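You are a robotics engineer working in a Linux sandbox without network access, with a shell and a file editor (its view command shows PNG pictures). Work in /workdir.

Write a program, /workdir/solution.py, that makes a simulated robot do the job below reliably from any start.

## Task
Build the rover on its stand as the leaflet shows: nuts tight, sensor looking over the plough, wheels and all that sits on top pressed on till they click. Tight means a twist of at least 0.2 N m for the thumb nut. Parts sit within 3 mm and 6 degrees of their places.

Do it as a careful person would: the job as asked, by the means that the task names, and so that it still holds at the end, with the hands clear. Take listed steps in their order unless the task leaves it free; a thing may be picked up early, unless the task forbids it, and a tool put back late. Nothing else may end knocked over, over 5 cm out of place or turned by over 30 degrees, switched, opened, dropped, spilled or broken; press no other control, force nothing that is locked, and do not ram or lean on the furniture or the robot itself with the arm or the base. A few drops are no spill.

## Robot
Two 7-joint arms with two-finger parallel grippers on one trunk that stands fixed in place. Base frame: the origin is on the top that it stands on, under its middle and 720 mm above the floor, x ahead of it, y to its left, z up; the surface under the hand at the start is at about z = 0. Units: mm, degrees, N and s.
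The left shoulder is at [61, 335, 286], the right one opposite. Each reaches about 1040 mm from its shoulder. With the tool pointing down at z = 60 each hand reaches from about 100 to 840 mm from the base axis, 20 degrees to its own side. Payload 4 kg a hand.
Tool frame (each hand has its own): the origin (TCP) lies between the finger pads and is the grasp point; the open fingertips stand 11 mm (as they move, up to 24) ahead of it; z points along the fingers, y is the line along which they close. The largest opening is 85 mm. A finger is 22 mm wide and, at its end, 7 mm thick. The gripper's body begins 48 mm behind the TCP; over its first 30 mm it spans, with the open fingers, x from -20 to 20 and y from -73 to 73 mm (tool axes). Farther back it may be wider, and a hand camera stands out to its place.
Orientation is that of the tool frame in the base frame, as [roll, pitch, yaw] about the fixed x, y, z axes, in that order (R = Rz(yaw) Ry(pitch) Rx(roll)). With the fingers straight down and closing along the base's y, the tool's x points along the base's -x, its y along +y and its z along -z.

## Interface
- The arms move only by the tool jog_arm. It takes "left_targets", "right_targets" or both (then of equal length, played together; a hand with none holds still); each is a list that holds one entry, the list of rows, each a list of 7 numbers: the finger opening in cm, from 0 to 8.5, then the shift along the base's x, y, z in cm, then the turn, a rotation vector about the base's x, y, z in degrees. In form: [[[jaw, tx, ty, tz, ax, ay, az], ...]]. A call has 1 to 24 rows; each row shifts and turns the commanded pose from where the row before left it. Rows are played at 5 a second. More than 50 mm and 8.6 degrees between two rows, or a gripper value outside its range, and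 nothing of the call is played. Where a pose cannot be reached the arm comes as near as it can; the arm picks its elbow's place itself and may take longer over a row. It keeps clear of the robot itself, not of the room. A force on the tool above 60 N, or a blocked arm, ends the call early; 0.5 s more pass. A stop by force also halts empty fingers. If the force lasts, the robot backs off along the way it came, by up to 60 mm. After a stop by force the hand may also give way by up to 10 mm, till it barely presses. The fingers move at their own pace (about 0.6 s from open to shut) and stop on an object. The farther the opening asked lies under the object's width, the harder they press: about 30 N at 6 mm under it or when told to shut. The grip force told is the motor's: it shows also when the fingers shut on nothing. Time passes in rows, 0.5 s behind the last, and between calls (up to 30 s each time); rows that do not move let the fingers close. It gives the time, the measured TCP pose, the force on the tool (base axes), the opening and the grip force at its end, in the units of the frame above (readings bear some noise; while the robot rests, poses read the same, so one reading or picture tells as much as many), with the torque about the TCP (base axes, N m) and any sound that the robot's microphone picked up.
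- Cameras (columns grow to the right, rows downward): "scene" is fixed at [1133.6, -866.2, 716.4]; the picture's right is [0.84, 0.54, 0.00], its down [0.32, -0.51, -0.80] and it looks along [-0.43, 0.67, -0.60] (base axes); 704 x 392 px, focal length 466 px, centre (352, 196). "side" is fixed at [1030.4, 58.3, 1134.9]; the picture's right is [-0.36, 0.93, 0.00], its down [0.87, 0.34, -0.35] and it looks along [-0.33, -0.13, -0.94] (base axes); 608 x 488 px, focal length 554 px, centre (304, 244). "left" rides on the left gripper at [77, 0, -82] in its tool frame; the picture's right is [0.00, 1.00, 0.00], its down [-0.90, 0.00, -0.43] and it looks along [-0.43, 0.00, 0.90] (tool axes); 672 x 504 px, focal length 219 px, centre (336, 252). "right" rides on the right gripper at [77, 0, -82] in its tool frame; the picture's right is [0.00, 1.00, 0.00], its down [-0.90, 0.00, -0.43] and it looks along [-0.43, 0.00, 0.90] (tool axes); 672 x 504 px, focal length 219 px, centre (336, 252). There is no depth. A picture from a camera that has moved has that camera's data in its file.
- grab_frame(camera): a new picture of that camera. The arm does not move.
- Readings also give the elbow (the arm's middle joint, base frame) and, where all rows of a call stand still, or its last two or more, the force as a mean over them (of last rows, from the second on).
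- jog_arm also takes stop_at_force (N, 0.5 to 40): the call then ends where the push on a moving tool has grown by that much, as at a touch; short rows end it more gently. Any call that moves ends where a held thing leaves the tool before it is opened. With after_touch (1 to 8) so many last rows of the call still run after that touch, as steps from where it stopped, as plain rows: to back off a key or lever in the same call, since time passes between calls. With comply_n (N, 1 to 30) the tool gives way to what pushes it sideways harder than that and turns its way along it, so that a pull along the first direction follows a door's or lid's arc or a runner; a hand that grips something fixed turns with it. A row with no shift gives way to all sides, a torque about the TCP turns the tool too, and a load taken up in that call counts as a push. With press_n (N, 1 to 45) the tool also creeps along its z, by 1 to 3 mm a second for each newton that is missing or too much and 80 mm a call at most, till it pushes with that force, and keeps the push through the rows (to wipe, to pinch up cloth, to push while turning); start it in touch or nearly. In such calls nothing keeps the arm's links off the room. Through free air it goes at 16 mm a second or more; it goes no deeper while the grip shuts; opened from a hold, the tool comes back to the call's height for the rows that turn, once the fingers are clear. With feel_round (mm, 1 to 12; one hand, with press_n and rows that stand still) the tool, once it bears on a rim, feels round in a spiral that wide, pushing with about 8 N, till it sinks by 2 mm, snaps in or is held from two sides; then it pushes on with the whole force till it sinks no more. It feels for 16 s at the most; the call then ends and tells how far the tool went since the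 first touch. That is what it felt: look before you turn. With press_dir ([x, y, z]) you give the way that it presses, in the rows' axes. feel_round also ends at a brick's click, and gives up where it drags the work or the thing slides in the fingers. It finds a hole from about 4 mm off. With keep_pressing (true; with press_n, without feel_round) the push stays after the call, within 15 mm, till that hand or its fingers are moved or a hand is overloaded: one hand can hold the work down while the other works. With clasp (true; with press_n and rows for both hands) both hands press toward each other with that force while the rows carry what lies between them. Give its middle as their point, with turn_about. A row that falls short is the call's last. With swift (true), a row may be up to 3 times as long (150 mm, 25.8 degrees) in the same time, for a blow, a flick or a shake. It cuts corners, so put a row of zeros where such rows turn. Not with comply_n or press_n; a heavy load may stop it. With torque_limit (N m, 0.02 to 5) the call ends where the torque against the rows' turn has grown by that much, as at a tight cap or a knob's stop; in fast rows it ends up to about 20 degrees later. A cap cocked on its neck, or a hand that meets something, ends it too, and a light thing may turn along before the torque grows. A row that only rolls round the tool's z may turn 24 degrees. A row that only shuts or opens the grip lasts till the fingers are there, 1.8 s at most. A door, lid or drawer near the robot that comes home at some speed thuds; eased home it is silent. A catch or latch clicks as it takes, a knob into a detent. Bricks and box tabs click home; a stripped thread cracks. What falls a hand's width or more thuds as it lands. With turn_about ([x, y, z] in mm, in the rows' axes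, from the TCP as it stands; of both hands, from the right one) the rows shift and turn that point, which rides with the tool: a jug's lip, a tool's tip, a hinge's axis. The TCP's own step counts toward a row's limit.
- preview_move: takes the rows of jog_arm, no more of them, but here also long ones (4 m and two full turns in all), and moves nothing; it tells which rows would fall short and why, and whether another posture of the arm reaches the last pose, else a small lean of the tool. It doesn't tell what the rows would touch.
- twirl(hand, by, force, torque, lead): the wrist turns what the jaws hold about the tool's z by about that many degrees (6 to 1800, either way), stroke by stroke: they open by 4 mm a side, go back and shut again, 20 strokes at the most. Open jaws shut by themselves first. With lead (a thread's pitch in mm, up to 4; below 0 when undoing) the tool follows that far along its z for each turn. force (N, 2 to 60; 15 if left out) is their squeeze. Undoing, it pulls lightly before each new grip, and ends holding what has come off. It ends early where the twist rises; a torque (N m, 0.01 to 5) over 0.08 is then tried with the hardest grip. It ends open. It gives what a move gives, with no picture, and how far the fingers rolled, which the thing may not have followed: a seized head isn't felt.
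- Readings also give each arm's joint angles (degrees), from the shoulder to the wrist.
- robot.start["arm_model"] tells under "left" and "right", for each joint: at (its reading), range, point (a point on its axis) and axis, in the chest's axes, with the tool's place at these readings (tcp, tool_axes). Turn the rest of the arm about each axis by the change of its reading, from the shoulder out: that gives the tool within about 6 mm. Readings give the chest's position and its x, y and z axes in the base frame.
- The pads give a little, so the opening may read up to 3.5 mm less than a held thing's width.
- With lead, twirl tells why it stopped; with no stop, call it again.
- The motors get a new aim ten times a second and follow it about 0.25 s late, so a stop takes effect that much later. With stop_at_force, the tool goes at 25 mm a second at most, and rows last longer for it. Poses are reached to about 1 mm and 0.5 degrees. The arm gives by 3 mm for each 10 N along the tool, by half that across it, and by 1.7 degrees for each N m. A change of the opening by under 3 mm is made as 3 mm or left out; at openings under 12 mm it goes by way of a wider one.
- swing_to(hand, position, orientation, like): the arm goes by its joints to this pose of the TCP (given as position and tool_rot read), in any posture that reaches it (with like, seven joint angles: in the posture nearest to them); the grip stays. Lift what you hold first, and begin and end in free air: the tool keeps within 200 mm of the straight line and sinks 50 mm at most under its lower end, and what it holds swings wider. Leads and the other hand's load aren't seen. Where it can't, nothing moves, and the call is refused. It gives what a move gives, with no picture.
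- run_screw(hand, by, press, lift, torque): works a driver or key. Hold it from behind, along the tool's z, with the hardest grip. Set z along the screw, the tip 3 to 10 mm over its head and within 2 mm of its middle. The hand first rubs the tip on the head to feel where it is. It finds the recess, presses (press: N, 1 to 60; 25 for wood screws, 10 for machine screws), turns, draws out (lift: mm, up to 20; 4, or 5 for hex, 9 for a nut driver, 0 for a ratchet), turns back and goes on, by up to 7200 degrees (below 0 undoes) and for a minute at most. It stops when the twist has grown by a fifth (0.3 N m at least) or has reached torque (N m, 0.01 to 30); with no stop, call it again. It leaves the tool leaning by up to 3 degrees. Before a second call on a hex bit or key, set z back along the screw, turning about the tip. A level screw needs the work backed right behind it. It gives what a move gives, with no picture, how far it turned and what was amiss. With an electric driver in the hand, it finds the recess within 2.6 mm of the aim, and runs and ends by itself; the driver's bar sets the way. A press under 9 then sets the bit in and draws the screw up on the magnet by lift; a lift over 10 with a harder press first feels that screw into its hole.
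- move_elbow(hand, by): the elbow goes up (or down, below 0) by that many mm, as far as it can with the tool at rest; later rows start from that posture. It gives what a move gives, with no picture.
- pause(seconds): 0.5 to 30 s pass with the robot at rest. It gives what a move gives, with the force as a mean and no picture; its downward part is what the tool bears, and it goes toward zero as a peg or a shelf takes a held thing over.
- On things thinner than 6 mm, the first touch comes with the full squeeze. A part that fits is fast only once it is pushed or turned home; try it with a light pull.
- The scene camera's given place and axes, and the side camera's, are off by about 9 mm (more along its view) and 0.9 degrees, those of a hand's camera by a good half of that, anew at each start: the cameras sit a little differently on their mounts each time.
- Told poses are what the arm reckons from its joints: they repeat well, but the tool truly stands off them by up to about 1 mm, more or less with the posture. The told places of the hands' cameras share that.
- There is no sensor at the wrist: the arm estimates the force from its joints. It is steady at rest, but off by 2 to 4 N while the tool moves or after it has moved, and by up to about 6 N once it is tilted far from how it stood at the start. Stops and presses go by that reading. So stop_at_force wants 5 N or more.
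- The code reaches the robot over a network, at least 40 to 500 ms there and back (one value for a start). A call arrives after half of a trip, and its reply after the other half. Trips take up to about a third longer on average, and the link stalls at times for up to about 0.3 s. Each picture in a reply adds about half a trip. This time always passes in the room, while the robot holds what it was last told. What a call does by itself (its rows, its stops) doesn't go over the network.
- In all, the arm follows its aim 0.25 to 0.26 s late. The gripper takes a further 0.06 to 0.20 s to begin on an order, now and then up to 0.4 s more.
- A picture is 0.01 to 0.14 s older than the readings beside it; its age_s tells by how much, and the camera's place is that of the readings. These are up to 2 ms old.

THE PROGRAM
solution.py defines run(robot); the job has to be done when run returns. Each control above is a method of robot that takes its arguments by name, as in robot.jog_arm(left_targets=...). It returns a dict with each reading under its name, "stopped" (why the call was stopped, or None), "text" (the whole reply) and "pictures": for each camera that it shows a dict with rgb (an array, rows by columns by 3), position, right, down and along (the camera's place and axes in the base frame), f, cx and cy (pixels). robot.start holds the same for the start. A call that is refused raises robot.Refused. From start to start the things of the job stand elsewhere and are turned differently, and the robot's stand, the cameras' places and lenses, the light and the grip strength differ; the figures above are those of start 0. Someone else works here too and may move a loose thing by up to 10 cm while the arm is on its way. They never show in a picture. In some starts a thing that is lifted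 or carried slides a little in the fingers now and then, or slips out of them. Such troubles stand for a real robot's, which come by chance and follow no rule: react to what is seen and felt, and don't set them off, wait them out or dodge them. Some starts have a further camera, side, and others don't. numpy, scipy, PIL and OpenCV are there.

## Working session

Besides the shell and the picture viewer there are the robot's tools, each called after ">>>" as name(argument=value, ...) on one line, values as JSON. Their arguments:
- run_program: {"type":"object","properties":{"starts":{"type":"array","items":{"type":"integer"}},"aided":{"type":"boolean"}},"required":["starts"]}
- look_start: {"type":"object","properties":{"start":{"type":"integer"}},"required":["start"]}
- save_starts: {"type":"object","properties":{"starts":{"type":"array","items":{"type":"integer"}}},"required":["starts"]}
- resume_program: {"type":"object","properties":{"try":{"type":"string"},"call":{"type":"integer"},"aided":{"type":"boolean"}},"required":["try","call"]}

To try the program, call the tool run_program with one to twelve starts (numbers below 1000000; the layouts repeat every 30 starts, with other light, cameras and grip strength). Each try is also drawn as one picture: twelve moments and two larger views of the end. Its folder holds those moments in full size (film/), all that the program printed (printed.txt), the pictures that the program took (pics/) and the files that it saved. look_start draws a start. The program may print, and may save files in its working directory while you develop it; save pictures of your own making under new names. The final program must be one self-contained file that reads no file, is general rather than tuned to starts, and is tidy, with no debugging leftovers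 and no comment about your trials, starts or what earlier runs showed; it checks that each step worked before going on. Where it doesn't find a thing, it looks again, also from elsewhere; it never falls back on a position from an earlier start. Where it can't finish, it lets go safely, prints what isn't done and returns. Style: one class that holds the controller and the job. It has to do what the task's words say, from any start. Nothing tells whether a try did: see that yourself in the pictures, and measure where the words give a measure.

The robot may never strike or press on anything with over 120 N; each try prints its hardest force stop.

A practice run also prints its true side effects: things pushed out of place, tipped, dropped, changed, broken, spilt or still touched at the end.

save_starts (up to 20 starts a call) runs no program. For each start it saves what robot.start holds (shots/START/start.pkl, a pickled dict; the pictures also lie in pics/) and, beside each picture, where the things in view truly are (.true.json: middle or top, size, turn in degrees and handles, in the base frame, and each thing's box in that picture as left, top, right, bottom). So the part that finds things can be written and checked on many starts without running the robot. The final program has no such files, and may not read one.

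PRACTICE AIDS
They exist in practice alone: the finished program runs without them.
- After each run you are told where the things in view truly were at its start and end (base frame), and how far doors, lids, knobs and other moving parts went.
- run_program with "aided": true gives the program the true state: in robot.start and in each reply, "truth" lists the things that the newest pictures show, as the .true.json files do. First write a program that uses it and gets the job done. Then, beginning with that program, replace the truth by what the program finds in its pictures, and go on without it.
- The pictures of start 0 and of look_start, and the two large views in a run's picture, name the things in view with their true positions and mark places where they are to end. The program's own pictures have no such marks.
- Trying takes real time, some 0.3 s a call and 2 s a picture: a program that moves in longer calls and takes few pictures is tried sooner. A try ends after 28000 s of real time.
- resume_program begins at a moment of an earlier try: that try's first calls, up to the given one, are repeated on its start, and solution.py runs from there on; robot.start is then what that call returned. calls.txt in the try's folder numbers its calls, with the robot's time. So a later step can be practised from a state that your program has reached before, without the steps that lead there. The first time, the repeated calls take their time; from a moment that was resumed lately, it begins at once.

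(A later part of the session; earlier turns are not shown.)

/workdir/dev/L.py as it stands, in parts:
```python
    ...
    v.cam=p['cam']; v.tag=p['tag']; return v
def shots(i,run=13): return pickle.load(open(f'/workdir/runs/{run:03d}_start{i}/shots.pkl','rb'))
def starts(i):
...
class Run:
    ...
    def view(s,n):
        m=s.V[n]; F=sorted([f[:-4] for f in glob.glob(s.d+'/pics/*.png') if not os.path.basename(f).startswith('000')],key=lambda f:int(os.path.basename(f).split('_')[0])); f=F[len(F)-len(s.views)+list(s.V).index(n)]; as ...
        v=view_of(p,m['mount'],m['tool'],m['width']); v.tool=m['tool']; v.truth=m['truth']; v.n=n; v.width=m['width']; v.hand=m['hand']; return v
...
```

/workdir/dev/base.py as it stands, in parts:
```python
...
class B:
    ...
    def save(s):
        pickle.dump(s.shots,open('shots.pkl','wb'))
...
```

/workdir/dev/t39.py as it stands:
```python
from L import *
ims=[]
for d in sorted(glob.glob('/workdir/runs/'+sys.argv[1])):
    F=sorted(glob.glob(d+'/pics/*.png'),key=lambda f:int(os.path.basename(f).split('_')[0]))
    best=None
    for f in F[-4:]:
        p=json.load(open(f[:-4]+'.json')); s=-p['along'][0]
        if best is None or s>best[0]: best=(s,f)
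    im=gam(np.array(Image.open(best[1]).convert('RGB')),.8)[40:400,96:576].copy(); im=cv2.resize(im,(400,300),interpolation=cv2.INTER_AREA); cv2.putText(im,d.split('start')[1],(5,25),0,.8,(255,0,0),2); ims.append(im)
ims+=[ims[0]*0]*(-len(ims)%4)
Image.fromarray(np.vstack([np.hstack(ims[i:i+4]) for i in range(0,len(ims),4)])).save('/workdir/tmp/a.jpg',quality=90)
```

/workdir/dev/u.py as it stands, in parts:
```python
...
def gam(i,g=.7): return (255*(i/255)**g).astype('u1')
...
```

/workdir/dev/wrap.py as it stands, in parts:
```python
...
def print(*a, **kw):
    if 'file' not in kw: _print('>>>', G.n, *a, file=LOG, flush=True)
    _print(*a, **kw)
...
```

>>> run_program(starts=[69,70,74,76,77,78,79])

```text
start 69: the program ran to its end; ended at 1653 s after 739 calls; force stops 0; side effects: none; picture: runs/029_start69/film.png
truly, at the start (base frame, mm): drive motor middle [816.0, -379.0, 16.0], turned -101.0 degrees; drive motor middle [757.0, -368.0, 16.0], turned -101.0 degrees; motor clamp middle [437.0, -258.0, 9.0], turned 84.0 degrees; drive motor middle [733.0, 42.0, 16.0], turned -90.0 degrees; drive motor middle [673.0, 42.0, 16.0], turned -90.0 degrees; motor clamp middle [794.0, 175.0, 9.0], turned 72.0 degrees; rover battery middle [609.0, -610.0, 13.0], turned 163.0 degrees; thumb nut middle [327.0, -525.0, 8.0], turned -79.0 degrees; thumb nut middle [457.0, -96.0, 8.0], turned -144.0 degrees; rover wheel middle [675.0, -424.0, 33.0], turned 70.0 degrees; rover wheel middle [722.0, -39.0, 33.0], turned 95.0 degrees; rover wheel middle [587.0, -392.0, 33.0], turned 70.0 degrees; rover wheel middle [629.0, -47.0, 33.0], turned 95.0 degrees; deck middle [458.0, -394.0, 8.0], turned 168.0 degrees; controller middle [815.0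, 51.0, 12.0], turned -86.0 degrees; plough middle [495.0, 33.0, 14.0], turned -94.0 degrees
truly, at the end (base frame, mm): drive motor middle [652.0, -242.0, 42.0], turned -1.0 degrees; drive motor middle [528.0, -241.0, 42.0], turned -1.0 degrees; motor clamp middle [529.0, -199.0, 54.0], turned 89.0 degrees; drive motor middle [654.0, -159.0, 42.0], turned 179.0 degrees; drive motor middle [530.0, -157.0, 42.0], turned 81.0 degrees; motor clamp middle [653.0, -201.0, 54.0], turned -92.0 degrees; rover battery middle [590.0, -201.0, 43.0], turned -91.0 degrees; thumb nut middle [653.0, -201.0, 70.0], turned -77.0 degrees; thumb nut middle [529.0, -199.0, 70.0], turned 158.0 degrees; rover wheel middle [528.0, -274.0, 42.0], turned -176.0 degrees; rover wheel middle [654.0, -127.0, 42.0], turned 179.0 degrees; rover wheel middle [652.0, -275.0, 42.0], turned -1.0 degrees; rover wheel middle [530.0, -125.0, 42.0], turned 179.0 degrees; deck middle [591.0, -200.0, 74.0], turned -91.0 degrees; controller middle [591.0, -200.0, 84.0], turned -91.0 degrees; plough middle [701.0, -202.0, 37.0], turned 89.0 degrees
Trying again: the right hand felt something in its way.
The rover is built.

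start 70: the program ran to its end; ended at 1809 s after 710 calls; force stops 0; side effects: none; picture: runs/029_start70/film.png
truly, at the start (base frame, mm): drive motor middle [729.0, -441.0, 16.0], turned -82.0 degrees; drive motor middle [670.0, -449.0, 16.0], turned -82.0 degrees; motor clamp middle [558.0, -407.0, 9.0], turned -56.0 degrees; drive motor middle [735.0, 125.0, 16.0], turned -75.0 degrees; drive motor middle [677.0, 110.0, 16.0], turned -75.0 degrees; motor clamp middle [895.0, -141.0, 9.0], turned -95.0 degrees; rover battery middle [816.0, -270.0, 13.0], turned -72.0 degrees; thumb nut middle [486.0, -378.0, 8.0], turned -64.0 degrees; thumb nut middle [464.0, -219.0, 8.0], turned -162.0 degrees; rover wheel middle [657.0, -280.0, 33.0], turned 78.0 degrees; rover wheel middle [690.0, 0.0, 33.0], turned 91.0 degrees; rover wheel middle [565.0, -260.0, 33.0], turned 78.0 degrees; rover wheel middle [596.0, -1.0, 33.0], turned 91.0 degrees; deck middle [445.0, -485.0, 8.0], turned 123.0 degrees; controller middle [814.0, 164.0, 12.0], turned -87.0 degrees; plough middle [467.0, 99.0, 17.0], turned -85.0 degrees
truly, at the end (base frame, mm): drive motor middle [703.0, -190.0, 42.0], turned 136.0 degrees; drive motor middle [579.0, -192.0, 42.0], turned 98.0 degrees; motor clamp middle [579.0, -150.0, 54.0], turned -89.0 degrees; drive motor middle [703.0, -107.0, 42.0], turned -180.0 degrees; drive motor middle [578.0, -109.0, 42.0], turned 76.0 degrees; motor clamp middle [703.0, -149.0, 54.0], turned -89.0 degrees; rover battery middle [642.0, -148.0, 43.0], turned -90.0 degrees; thumb nut middle [579.0, -150.0, 70.0], turned -87.0 degrees; thumb nut middle [703.0, -149.0, 70.0], turned -124.0 degrees; rover wheel middle [704.0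, -223.0, 42.0], turned -180.0 degrees; rover wheel middle [703.0, -75.0, 42.0], turned -180.0 degrees; rover wheel middle [580.0, -224.0, 42.0], turned -179.0 degrees; rover wheel middle [578.0, -76.0, 42.0], turned 0.0 degrees; deck middle [641.0, -149.0, 74.0], turned 90.0 degrees; controller middle [641.0, -149.0, 84.0], turned -89.0 degrees; plough middle [751.0, -149.0, 37.0], turned 90.0 degrees
Trying again: the motor isn't where it was.
Trying again: the left hand met something on its way.
The rover is built.

start 74: the program ran to its end; ended at 1665 s after 633 calls; force stops 0; side effects: none; picture: runs/029_start74/film.png
truly, at the start (base frame, mm): drive motor middle [683.0, -108.0, 16.0], turned -75.0 degrees; drive motor middle [626.0, -123.0, 16.0], turned -75.0 degrees; motor clamp middle [438.0, -28.0, 9.0], turned -117.0 degrees; drive motor middle [754.0, 445.0, 16.0], turned -84.0 degrees; drive motor middle [694.0, 440.0, 16.0], turned -84.0 degrees; motor clamp middle [478.0, 325.0, 9.0], turned 151.0 degrees; rover battery middle [588.0, -241.0, 13.0], turned 31.0 degrees; thumb nut middle [467.0, 66.0, 8.0], turned 86.0 degrees; thumb nut middle [655.0, 293.0, 8.0], turned -177.0 degrees; rover wheel middle [627.0, 41.0, 33.0], turned 83.0 degrees; rover wheel middle [685.0, 355.0, 33.0], turned 87.0 degrees; rover wheel middle [534.0, 53.0, 33.0], turned 83.0 degrees; rover wheel middle [591.0, 359.0, 33.0], turned 87.0 degrees; deck middle [787.0, -217.0, 8.0], turned -73.0 degrees; controller middle [805.0, 599.0, 12.0], turned -21.0 degrees; plough middle [466.0, 545.0, 14.0], turned -74.0 degrees
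truly, at the end (base frame, mm): drive motor middle [653.0, 159.0, 42.0], turned 100.0 degrees; drive motor middle [530.0, 159.0, 42.0], turned -85.0 degrees; motor clamp middle [530.0, 200.0, 54.0], turned -91.0 degrees; drive motor middle [530.0, 241.0, 42.0], turned 180.0 degrees; drive motor middle [653.0, 241.0, 42.0], turned -59.0 degrees; motor clamp middle [654.0, 200.0, 54.0], turned 90.0 degrees; rover battery middle [591.0, 199.0, 43.0], turned 90.0 degrees; thumb nut middle [529.0, 200.0, 70.0], turned 85.0 degrees; thumb nut middle [653.0, 200.0, 70.0], turned 152.0 degrees; rover wheel middle [653.0, 126.0, 42.0], turned 5.0 degrees; rover wheel middle [530.0, 274.0, 42.0], turned 177.0 degrees; rover wheel middle [530.0, 126.0, 42.0], turned 0.0 degrees; rover wheel middle [653.0, 273.0, 42.0], turned -179.0 degrees; deck middle [591.0, 200.0, 74.0], turned 90.0 degrees; controller middle [591.0, 200.0, 84.0], turned -90.0 degrees; plough middle [701.0, 200.0, 37.0], turned 90.0 degrees
Trying again: the fingers missed the controller.
The rover is built.

start 76: the program ran to its end; ended at 1551 s after 724 calls; force stops 0; side effects: none; picture: runs/029_start76/film.png
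truly, at the start (base frame, mm): drive motor middle [712.0, -421.0, 16.0], turned -107.0 degrees; drive motor middle [655.0, -403.0, 16.0], turned -107.0 degrees; motor clamp middle [636.0, -559.0, 9.0], turned 16.0 degrees; drive motor middle [658.0, 105.0, 16.0], turned -91.0 degrees; drive motor middle [598.0, 106.0, 16.0], turned -91.0 degrees; motor clamp middle [798.0, -111.0, 9.0], turned -129.0 degrees; rover battery middle [752.0, -538.0, 13.0], turned 122.0 degrees; thumb nut middle [464.0, -35.0, 8.0], turned 74.0 degrees; thumb nut middle [708.0, 65.0, 8.0], turned 91.0 degrees; rover wheel middle [652.0, -281.0, 33.0], turned 107.0 degrees; rover wheel middle [626.0, -19.0, 33.0], turned 91.0 degrees; rover wheel middle [562.0, -308.0, 33.0], turned 107.0 degrees; rover wheel middle [532.0, -19.0, 33.0], turned 91.0 degrees; deck middle [449.0, -489.0, 8.0], turned -104.0 degrees; controller middle [748.0, 213.0, 12.0], turned -136.0 degrees; plough middle [429.0, 204.0, 17.0], turned 55.0 degrees
truly, at the end (base frame, mm): drive motor middle [529.0, -192.0, 42.0], turned 97.0 degrees; drive motor middle [653.0, -192.0, 42.0], turned 99.0 degrees; motor clamp middle [529.0, -151.0, 54.0], turned 90.0 degrees; drive motor middle [653.0, -109.0, 42.0], turned -180.0 degrees; drive motor middle [529.0, -109.0, 42.0], turned -60.0 degrees; motor clamp middle [653.0, -150.0, 54.0], turned -90.0 degrees; rover battery middle [591.0, -150.0, 43.0], turned 90.0 degrees; thumb nut middle [529.0, -150.0, 70.0], turned 14.0 degrees; thumb nut middle [653.0, -150.0, 70.0], turned 30.0 degrees; rover wheel middle [653.0, -224.0, 42.0], turned 179.0 degrees; rover wheel middle [652.0, -76.0, 42.0], turned -1.0 degrees; rover wheel middle [529.0, -225.0, 42.0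], turned 169.0 degrees; rover wheel middle [529.0, -76.0, 42.0], turned -2.0 degrees; deck middle [591.0, -150.0, 74.0], turned -90.0 degrees; controller middle [591.0, -150.0, 84.0], turned 90.0 degrees; plough middle [701.0, -150.0, 37.0], turned 90.0 degrees
Trying again: the motor isn't where it was.
The rover is built.

start 77: the program ran to its end; ended at 1659 s after 721 calls; force stops 0; side effects: none; picture: runs/029_start77/film.png
truly, at the start (base frame, mm): drive motor middle [739.0, -411.0, 16.0], turned -85.0 degrees; drive motor middle [679.0, -416.0, 16.0], turned -85.0 degrees; motor clamp middle [529.0, -526.0, 9.0], turned 19.0 degrees; drive motor middle [748.0, 106.0, 16.0], turned -98.0 degrees; drive motor middle [688.0, 114.0, 16.0], turned -98.0 degrees; motor clamp middle [558.0, -8.0, 9.0], turned 150.0 degrees; rover battery middle [661.0, -557.0, 13.0], turned 140.0 degrees; thumb nut middle [474.0, -8.0, 8.0], turned -27.0 degrees; thumb nut middle [518.0, -322.0, 8.0], turned 101.0 degrees; rover wheel middle [706.0, -283.0, 33.0], turned 106.0 degrees; rover wheel middle [771.0, -2.0, 33.0], turned 99.0 degrees; rover wheel middle [616.0, -308.0, 33.0], turned 106.0 degrees; rover wheel middle [679.0, -17.0, 33.0], turned 99.0 degrees; deck middle [553.0, -401.0, 8.0], turned -178.0 degrees; controller middle [616.0, 114.0, 12.0], turned 81.0 degrees; plough middle [607.0, 345.0, 17.0], turned -166.0 degrees
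truly, at the end (base frame, mm): drive motor middle [580.0, -192.0, 42.0], turned 148.0 degrees; drive motor middle [704.0, -192.0, 42.0], turned 123.0 degrees; motor clamp middle [580.0, -150.0, 54.0], turned 90.0 degrees; drive motor middle [704.0, -109.0, 42.0], turned 180.0 degrees; drive motor middle [580.0, -109.0, 42.0], turned 23.0 degrees; motor clamp middle [704.0, -150.0, 54.0], turned 90.0 degrees; rover battery middle [642.0, -149.0, 43.0], turned 90.0 degrees; thumb nut middle [580.0, -150.0, 70.0], turned -82.0 degrees; thumb nut middle [704.0, -150.0, 70.0], turned 77.0 degrees; rover wheel middle [703.0, -224.0, 42.0], turned -180.0 degrees; rover wheel middle [704.0, -76.0, 42.0], turned 180.0 degrees; rover wheel middle [580.0, -225.0, 42.0], turned 0.0 degrees; rover wheel middle [580.0, -76.0, 42.0], turned 180.0 degrees; deck middle [642.0, -150.0, 74.0], turned -90.0 degrees; controller middle [642.0, -150.0, 84.0], turned 90.0 degrees; plough middle [752.0, -150.0, 37.0], turned 90.0 degrees
Trying again: the motor isn't where it was.
Trying again: the wheel isn't where it was.
The rover is built.

start 78: the program ran to its end; ended at 1480 s after 643 calls; force stops 0; side effects: none; picture: runs/029_start78/film.png
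truly, at the start (base frame, mm): drive motor middle [798.0, -448.0, 16.0], turned -92.0 degrees; drive motor middle [738.0, -446.0, 16.0], turned -92.0 degrees; motor clamp middle [729.0, -252.0, 9.0], turned 174.0 degrees; drive motor middle [689.0, 130.0, 16.0], turned -69.0 degrees; drive motor middle [633.0, 109.0, 16.0], turned -69.0 degrees; motor clamp middle [769.0, 147.0, 9.0], turned 82.0 degrees; rover battery middle [626.0, -483.0, 13.0], turned -109.0 degrees; thumb nut middle [473.0, -171.0, 8.0], turned 158.0 degrees; thumb nut middle [491.0, -57.0, 8.0], turned -86.0 degrees; rover wheel middle [727.0, -324.0, 33.0], turned 97.0 degrees; rover wheel middle [667.0, -5.0, 33.0], turned 94.0 degrees; rover wheel middle [634.0, -336.0, 33.0], turned 97.0 degrees; rover wheel middle [573.0, -12.0, 33.0], turned 94.0 degrees; deck middle [466.0, -472.0, 8.0], turned -144.0 degrees; controller middle [733.0, 317.0, 12.0], turned -151.0 degrees; plough middle [385.0, 178.0, 17.0], turned 53.0 degrees
truly, at the end (base frame, mm): drive motor middle [579.0, -191.0, 42.0], turned 0.0 degrees; drive motor middle [703.0, -191.0, 42.0], turned 20.0 degrees; motor clamp middle [580.0, -149.0, 54.0], turned -90.0 degrees; drive motor middle [580.0, -108.0, 42.0], turned 25.0 degrees; drive motor middle [703.0, -109.0, 42.0], turned 7.0 degrees; motor clamp middle [703.0, -150.0, 54.0], turned 89.0 degrees; rover battery middle [642.0, -149.0, 43.0], turned -90.0 degrees; thumb nut middle [703.0, -150.0, 70.0], turned 71.0 degrees; thumb nut middle [579.0, -149.0, 70.0], turned -112.0 degrees; rover wheel middle [703.0, -224.0, 42.0], turned -1.0 degrees; rover wheel middle [704.0, -76.0, 42.0], turned -1.0 degrees; rover wheel middle [579.0, -223.0, 42.0], turned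 -1.0 degrees; rover wheel middle [580.0, -75.0, 42.0], turned 179.0 degrees; deck middle [641.0, -150.0, 74.0], turned -90.0 degrees; controller middle [641.0, -150.0, 84.0], turned 90.0 degrees; plough middle [751.0, -151.0, 37.0], turned 90.0 degrees
The rover is built.

start 79: the program ran to its end; ended at 1573 s after 680 calls; force stops 0; side effects: none; picture: runs/029_start79/film.png
truly, at the start (base frame, mm): drive motor middle [599.0, -398.0, 16.0], turned -97.0 degrees; drive motor middle [539.0, -391.0, 16.0], turned -97.0 degrees; motor clamp middle [785.0, -312.0, 9.0], turned 50.0 degrees; drive motor middle [650.0, 91.0, 16.0], turned -89.0 degrees; drive motor middle [590.0, 90.0, 16.0], turned -89.0 degrees; motor clamp middle [801.0, 294.0, 9.0], turned -9.0 degrees; rover battery middle [686.0, -533.0, 13.0], turned 148.0 degrees; thumb nut middle [741.0, -218.0, 8.0], turned -175.0 degrees; thumb nut middle [513.0, 42.0, 8.0], turned -118.0 degrees; rover wheel middle [573.0, -267.0, 33.0], turned 109.0 degrees; rover wheel middle [652.0, -31.0, 33.0], turned 100.0 degrees; rover wheel middle [484.0, -298.0, 33.0], turned 109.0 degrees; rover wheel middle [559.0, -47.0, 33.0], turned 100.0 degrees; deck middle [400.0, -449.0, 8.0], turned 12.0 degrees; controller middle [777.0, -3.0, 12.0], turned 129.0 degrees; plough middle [526.0, 234.0, 13.0], turned -104.0 degrees
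truly, at the end (base frame, mm): drive motor middle [652.0, -192.0, 42.0], turned 34.0 degrees; drive motor middle [529.0, -191.0, 42.0], turned -94.0 degrees; motor clamp middle [653.0, -150.0, 54.0], turned 90.0 degrees; drive motor middle [653.0, -108.0, 42.0], turned 180.0 degrees; drive motor middle [529.0, -108.0, 42.0], turned 89.0 degrees; motor clamp middle [529.0, -150.0, 54.0], turned -90.0 degrees; rover battery middle [591.0, -151.0, 43.0], turned 90.0 degrees; thumb nut middle [653.0, -150.0, 70.0], turned 159.0 degrees; thumb nut middle [529.0, -150.0, 70.0], turned -150.0 degrees; rover wheel middle [652.0, -224.0, 42.0], turned 0.0 degrees; rover wheel middle [653.0, -76.0, 42.0], turned -180.0 degrees; rover wheel middle [529.0, -223.0, 42.0], turned 0.0 degrees; rover wheel middle [529.0, -75.0, 42.0], turned 2.0 degrees; deck middle [591.0, -150.0, 74.0], turned 90.0 degrees; controller middle [591.0, -150.0, 84.0], turned 90.0 degrees; plough middle [701.0, -150.0, 37.0], turned 90.0 degrees
Trying again: the battery slipped out of the fingers.
Trying again: the plough slipped out of the fingers.
The rover is built.
```

```bash
cd /workdir/dev && python t39.py '029*'; ls ../runs/029_start70; head -5 ../runs/029_start70/calls.txt; grep -n -i -E "stop|block|force" ../runs/029_start70/calls.txt | grep -v stop_at_force | head -20
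```

```text
calls.txt
film
film.png
pics
printed.txt
solution.py
1 5.9 s swing_to
2 8.8 s swing_to
3 9.2 s grab_frame
4 13.0 s swing_to
5 13.4 s grab_frame
```

View /workdir/tmp/a.jpg

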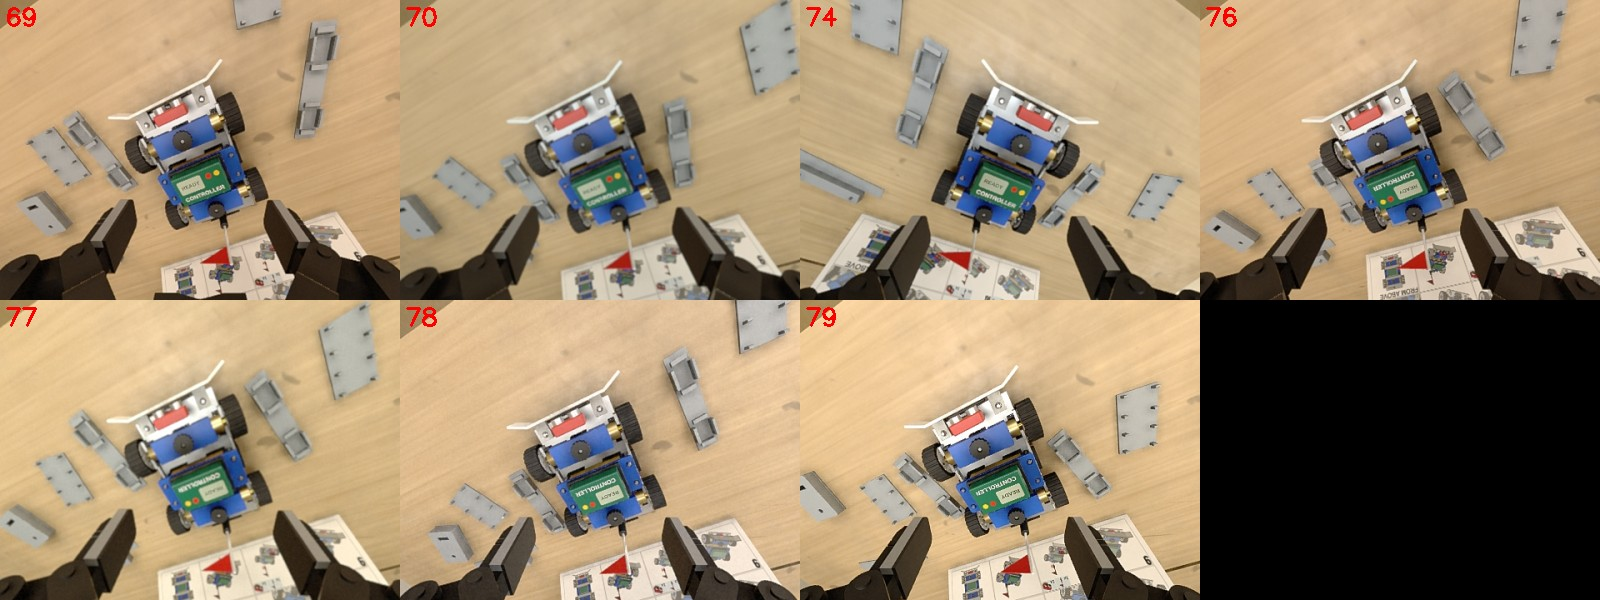

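```bash
cd /workdir && cat > dev/t50.py <<'EOF'
from L import *
d='/workdir/runs/'+sys.argv[1]
F=sorted(glob.glob(d+'/pics/*.png'),key=lambda f:int(os.path.basename(f).split('_')[0]))
a,b=int(sys.argv[2]),int(sys.argv[3])
W=int(sys.argv[4]) if len(sys.argv)>4 else 200
ims=[]
for f in F[a:b]:
    im=gam(np.array(Image.open(f).convert('RGB')),.8); im=cv2.resize(im,(W,W*3//4),interpolation=cv2.INTER_AREA); cv2.putText(im,os.path.basename(f)[:-4],(3,14),0,.45,(255,0,0),1); ims.append(im)
n=1800//W
ims+=[ims[0]*0]*(-len(ims)%n)
Image.fromarray(np.vstack([np.hstack(ims[i:i+n]) for i in range(0,len(ims),n)])).save('/workdir/tmp/a.jpg',quality=88)
print(len(F))
EOF
cd dev && python t50.py 029_start70 12 120; awk '{printf "%s", substr($4,1,1)} $4=="grab_frame"{printf "%s ", $1}' ../runs/029_start70/calls.txt | fold -w 200
```

```text
112
ssg3 sg5 sg7 sg9 sg11 sg13 ssg16 sg18 sg20 sg22 sg24 sjg27 jjjjjjjjjjsg39 jjg42 jjjjjjjjjjjjg55 jjjg59 sjg62 jjjjjjjjjjsg74 jjg77 jjjjjjjjjjjjg90 jjjg94 ssjg98 jjjjjjjjjjsg110 jjg113 jjjjg118 jjjg122 
ssjg126 jsjsg131 sg133 sg135 sg137 ssjg141 jjjjjjjjjjsg153 jjg156 jjjjjjjjg165 jjjg169 sjg172 jjjjjjjjjsg183 jjg186 jjjjg191 jjjg195 sjg198 jjjjjjjjjjsg210 jjg213 jg215 jjjg219 sjg222 jjjjjjjjjsg233 j
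jg236 jjjjjg242 jjjjtjjjjtjjjjtjjtjjjg264 sjg267 jjjjjjjjjjsg279 jjg282 jjjjjg288 jjjjtjjjjtjjjjtjjjjtjjjg312 sjg315 jjjjjjjjjjsg327 jjg330 jjjjjjjjjjjjjjjjjg348 sjg351 jjjjjjjjjjjsg364 jjg367 jjjjjjj
jjjjjjjjg383 ssjg387 jjjjjjjjjjsg399 jjg402 jjjjjjjjjjjjjjjg418 ssjg422 jjjjjjjjjjsg434 jjg437 jjjjjjjjjjjjjjjjjjg456 sjg459 jjjjjjjjjjsg471 jjg474 jjjjjg480 jjjg484 sjg487 jjjjjjjjjjsg499 jjg502 jjjj
jjjjjjjjjjg517 ssjg521 jjjjjjjjjjsg533 jjg536 jjjjjjjjjjjjjjjjg553 ssjg557 jjjjjjjjjjjjjjjjjjjjg578 jjg581 jjjjjjjjjjjjjjg596 ssjg600 jjjjjjjsg609 sg611 sg613 sg615 sjg618 jjjjjjjjjjsg630 jjjjjjjsjsjg
642 jjjjjjjjjjsg654 jjg657 jjjjjjjjjjjjjjjg673 ssjg677 jjjjjjjsg686 jjg689 jjjjjjjjg698 sjsg702 sg704 sg706 sg708 s
```

View /workdir/tmp/a.jpg

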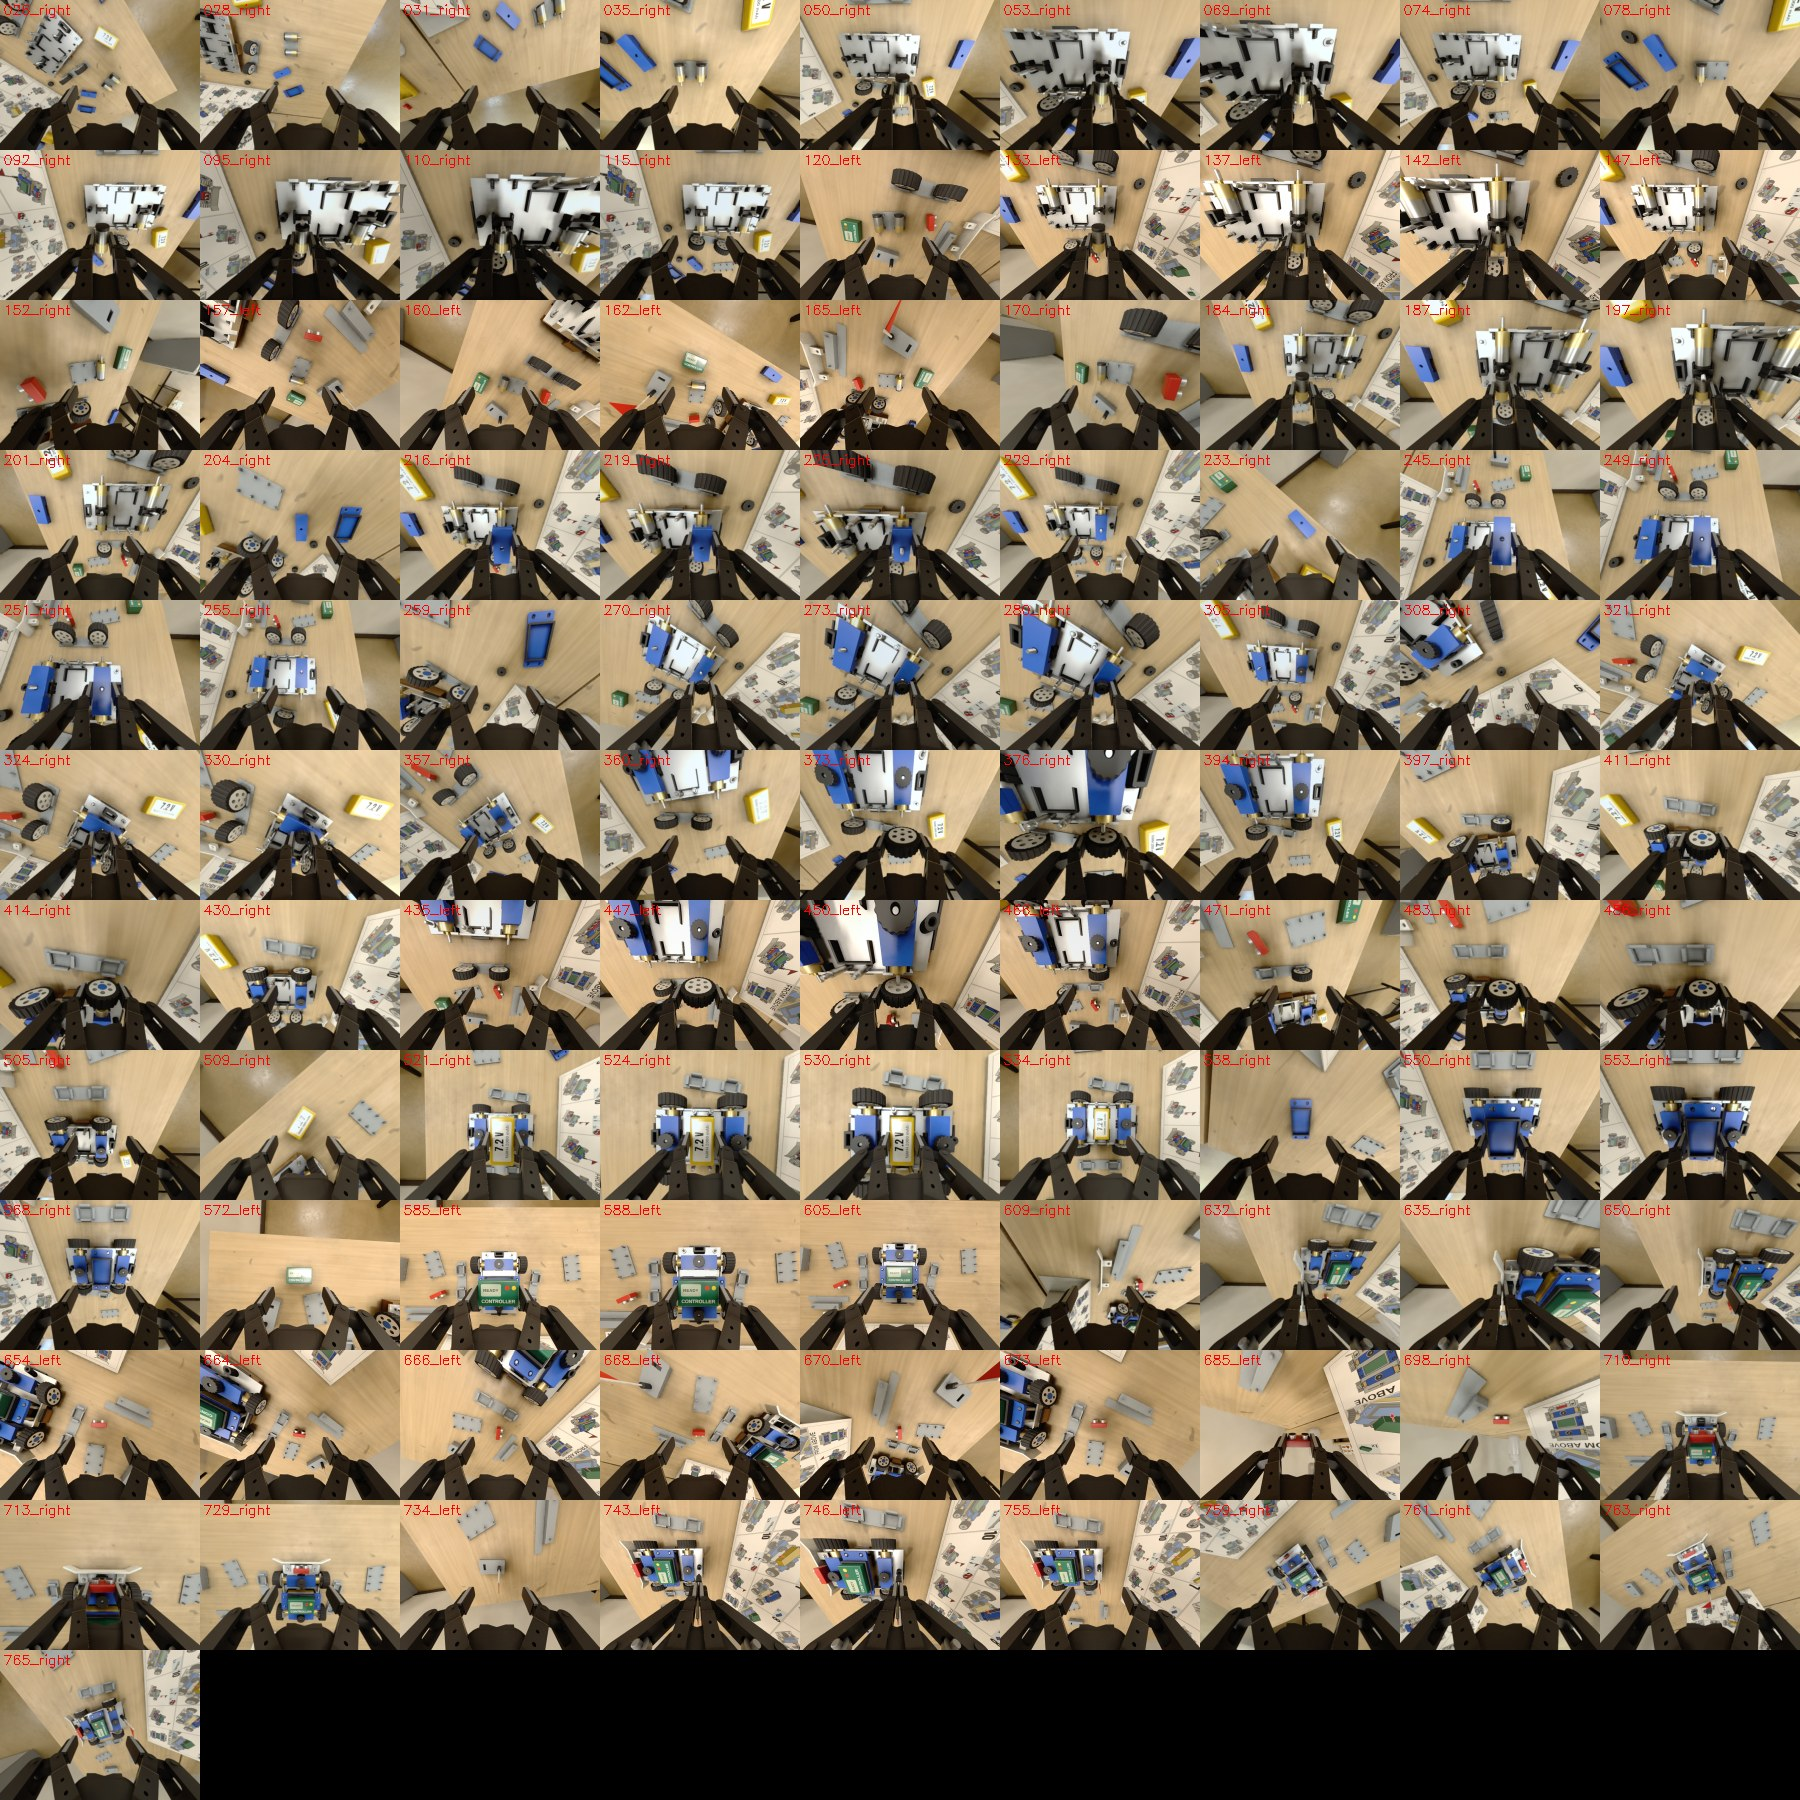

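```bash
cd /workdir && sed -n 598,632p runs/029_start70/calls.txt; python - <<'EOF'
from PIL import Image
import numpy as np
ims=[np.array(Image.open(f'/workdir/runs/029_start70/pics/{n}_left.png').convert('RGB').crop((186,130,486,355)).resize((800,600),Image.BICUBIC)) for n in (654,673)]
Image.fromarray(np.hstack(ims)).save('/workdir/tmp/a.jpg',quality=90)
EOF
awk '{printf "%s", substr($4,1,1)} $4=="grab_frame"{printf "%s ", $1}' runs/029_start69/calls.txt | fold -w 200
```

```text
598 1526.2 s swing_to
599 1527.3 s jog_arm
600 1527.7 s grab_frame
601 1529.5 s jog_arm
602 1533.5 s jog_arm
603 1535.5 s jog_arm
604 1536.6 s jog_arm
605 1538.3 s jog_arm
606 1540.5 s jog_arm
607 1542.2 s jog_arm
608 1544.9 s swing_to
609 1545.3 s grab_frame
610 1550.7 s swing_to
611 1551.1 s grab_frame
612 1556.5 s swing_to
613 1556.9 s grab_frame
614 1562.4 s swing_to
615 1562.9 s grab_frame
616 1584.6 s swing_to
617 1585.7 s jog_arm
618 1586.0 s grab_frame
619 1587.9 s jog_arm
620 1591.7 s jog_arm
621 1592.9 s jog_arm
622 1593.9 s jog_arm
623 1595.1 s jog_arm
624 1597.1 s jog_arm
625 1598.2 s jog_arm
626 1599.9 s jog_arm
627 1601.2 s jog_arm
628 1602.7 s jog_arm
629 1610.2 s swing_to
630 1610.7 s grab_frame
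631 1616.5 s jog_arm
632 1618.3 s jog_arm
ssg3 sg5 sg7 sg9 sg11 sg13 ssg16 sg18 sg20 sg22 sg24 ssjg28 jjjjjjjjjjsg40 jjg43 jjjjg48 jjjg52 ssjg56 jjjjjjjjjjsg68 jjg71 jjjjjjjjjjjg83 jjjg87 sjg90 jjjjjjjjjjsg102 jjg105 jjjjjjjjjjjjjjg120 jjjg12
4 sjg127 jjjjjjjjjjsg139 jjg142 jg144 jjjg148 sjg151 jjjjjjjjjjsg163 jjg166 jjjjg171 jjjg175 ssjg179 jjjjjjjjjjsg191 jjg194 jjjjjg200 jjjg204 ssjg208 jjjjjjjjjsg219 jjg222 jjjg226 jjjjtjjjjtjjjjtjjjjt
jjjg250 sjg253 jjjjjjjjjjsg265 jjg268 jjjjg273 jjjjtjjjjtjjjjtjjjjtjjjg297 sjg300 jjjjjjjjjjsg312 jjg315 jjjjjjjjjjjjjjjjg332 ssjg336 jjjjjjjjjjsg348 jjg351 jjjjjjjjjjjjjjg366 ssjg370 jjjjjjjjjjsg382 
jjg385 jjjjjjjjjjjjjjg400 sjg403 jjjjjsjg411 jjjjjjjjjjsg423 jjjjjsg430 jjjjjjsg438 jsg441 sg443 sg445 ssjg449 jjjjjjjjjjsg461 jjjjjjsjsjg472 jjjjjjjjjsg483 jjg486 jjjjjjjjjjjjjjjg502 sjg505 jjjjjjjjj
jsg517 jjg520 jjjjjg526 jjjg530 sjg533 jjjjjjjjjjsg545 jjg548 jjjjjjjjjjjjjg562 ssjg566 jjjjjjjjjjsg578 jjg581 jjjjjjjjjjjjjjjjg598 ssjg602 jjjjjjjjjjjjjjjjjjjjjjjg626 jjg629 jjjjjjjjjjjjg642 jsjg646 
jjjjjjjjjjsg658 jjjjjjsjg667 jjjjjjjjjjsg679 jjg682 jjjjjjjjjjjjjg696 ssjg700 jjjjjjjjjjsg712 jjg715 jjjjjjjjjjjg727 sjsg731 sg733 sg735 sg737 s
```

View /workdir/tmp/a.jpg

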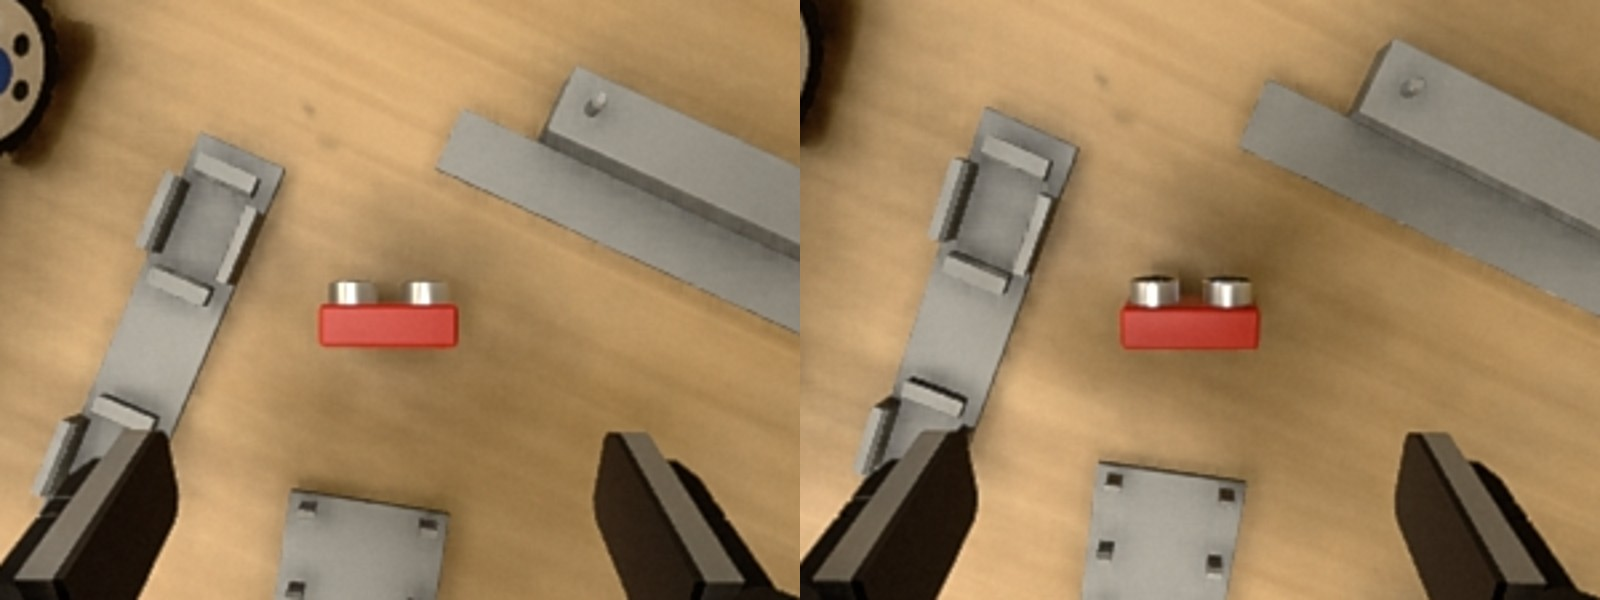

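```bash
cd /workdir && cp solution.py tmp/clean29.py && cat > solution.py <<'EOF'
def run(robot):
    print(robot.start["text"][:1500])
    for camera in ("scene", "left"):
        robot.grab_frame(camera=camera)
EOF
```

```text
(no output)
```

>>> resume_program(try="029_start70", call=605)

```text
start 70: the program ran to its end; ended at 1540 s after 2 calls; force stops 0; side effects: none; picture: runs/030_start70/film.png
truly, at the start (base frame, mm): drive motor middle [729.0, -441.0, 16.0], turned -82.0 degrees; drive motor middle [670.0, -449.0, 16.0], turned -82.0 degrees; motor clamp middle [558.0, -407.0, 9.0], turned -56.0 degrees; drive motor middle [735.0, 125.0, 16.0], turned -75.0 degrees; drive motor middle [677.0, 110.0, 16.0], turned -75.0 degrees; motor clamp middle [895.0, -141.0, 9.0], turned -95.0 degrees; rover battery middle [816.0, -270.0, 13.0], turned -72.0 degrees; thumb nut middle [486.0, -378.0, 8.0], turned -64.0 degrees; thumb nut middle [464.0, -219.0, 8.0], turned -162.0 degrees; rover wheel middle [657.0, -280.0, 33.0], turned 78.0 degrees; rover wheel middle [690.0, 0.0, 33.0], turned 91.0 degrees; rover wheel middle [565.0, -260.0, 33.0], turned 78.0 degrees; rover wheel middle [596.0, -1.0, 33.0], turned 91.0 degrees; deck middle [445.0, -485.0, 8.0], turned 123.0 degrees; controller middle [814.0, 164.0, 12.0], turned -87.0 degrees; plough middle [467.0, 99.0, 17.0], turned -85.0 degrees
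truly, at the end (base frame, mm): drive motor middle [704.0, -190.0, 42.0], turned 144.0 degrees; drive motor middle [580.0, -192.0, 42.0], turned 96.0 degrees; motor clamp middle [579.0, -150.0, 54.0], turned -89.0 degrees; drive motor middle [704.0, -107.0, 42.0], turned -180.0 degrees; drive motor middle [579.0, -109.0, 42.0], turned 60.0 degrees; motor clamp middle [704.0, -149.0, 54.0], turned -89.0 degrees; rover battery middle [642.0, -148.0, 43.0], turned -90.0 degrees; thumb nut middle [579.0, -150.0, 70.0], turned -87.0 degrees; thumb nut middle [703.0, -149.0, 70.0], turned -124.0 degrees; rover wheel middle [704.0, -223.0, 42.0], turned -180.0 degrees; rover wheel middle [703.0, -74.0, 42.0], turned -180.0 degrees; rover wheel middle [580.0, -224.0, 42.0], turned -179.0 degrees; rover wheel middle [579.0, -76.0, 42.0], turned 0.0 degrees; deck middle [641.0, -149.0, 74.0], turned 90.0 degrees; controller middle [641.0, -149.0, 84.0], turned -89.0 degrees; plough middle [752.0, -149.0, 37.0], turned 91.0 degrees
time_s: 1538.9
left_position: [598.5, 72.9, 69.6]
left_tool_rot: [179.8, -23.9, -156.2]
left_force: [-0.7, 2.5, -1.5]
left_torque: [-0.52, 0.22, 0.21]
left_width: 15.6
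left_grip_force: 2.7
left_joint angles: [16.5, 67.0, -3.4, 41.3, -12.5, 89.9, 139.9]
left_elbow: [433.0, 225.1, 451.0]
right_position: [310.4, -384.9, 449.6]
right_tool_rot: [-179.9, 0.1, 90.0]
right_force: [0.0, -0.8, 1.3]
right_torque: [0.41, 0.17, -0.06]
right_width: 85.1
right_grip_force: 0.1
right_joint angles: [-10.3, -7.3, 1.8, 87.0, 0.4, 100.3, 102.1]
right_elbow: [7.1, -326.0, 702.9]
left joints allow a turn about the tool's z of: [40.0, -330.0]
chest position: [-0.1, -0.2, 285.9]
chest axes: [[1.0, 0.0, 0.0], [0.0, 1.0, 0.0], [0.0, 0.0, 1.0]]
stopped in row 4 (left hand): the held thing left the tool; the commanded pose is now the measured one
```

```bash
cd /workdir && cp tmp/clean29.py solution.py && cd dev && python t50.py 029_start69 65 85 440
```

```text
112
```

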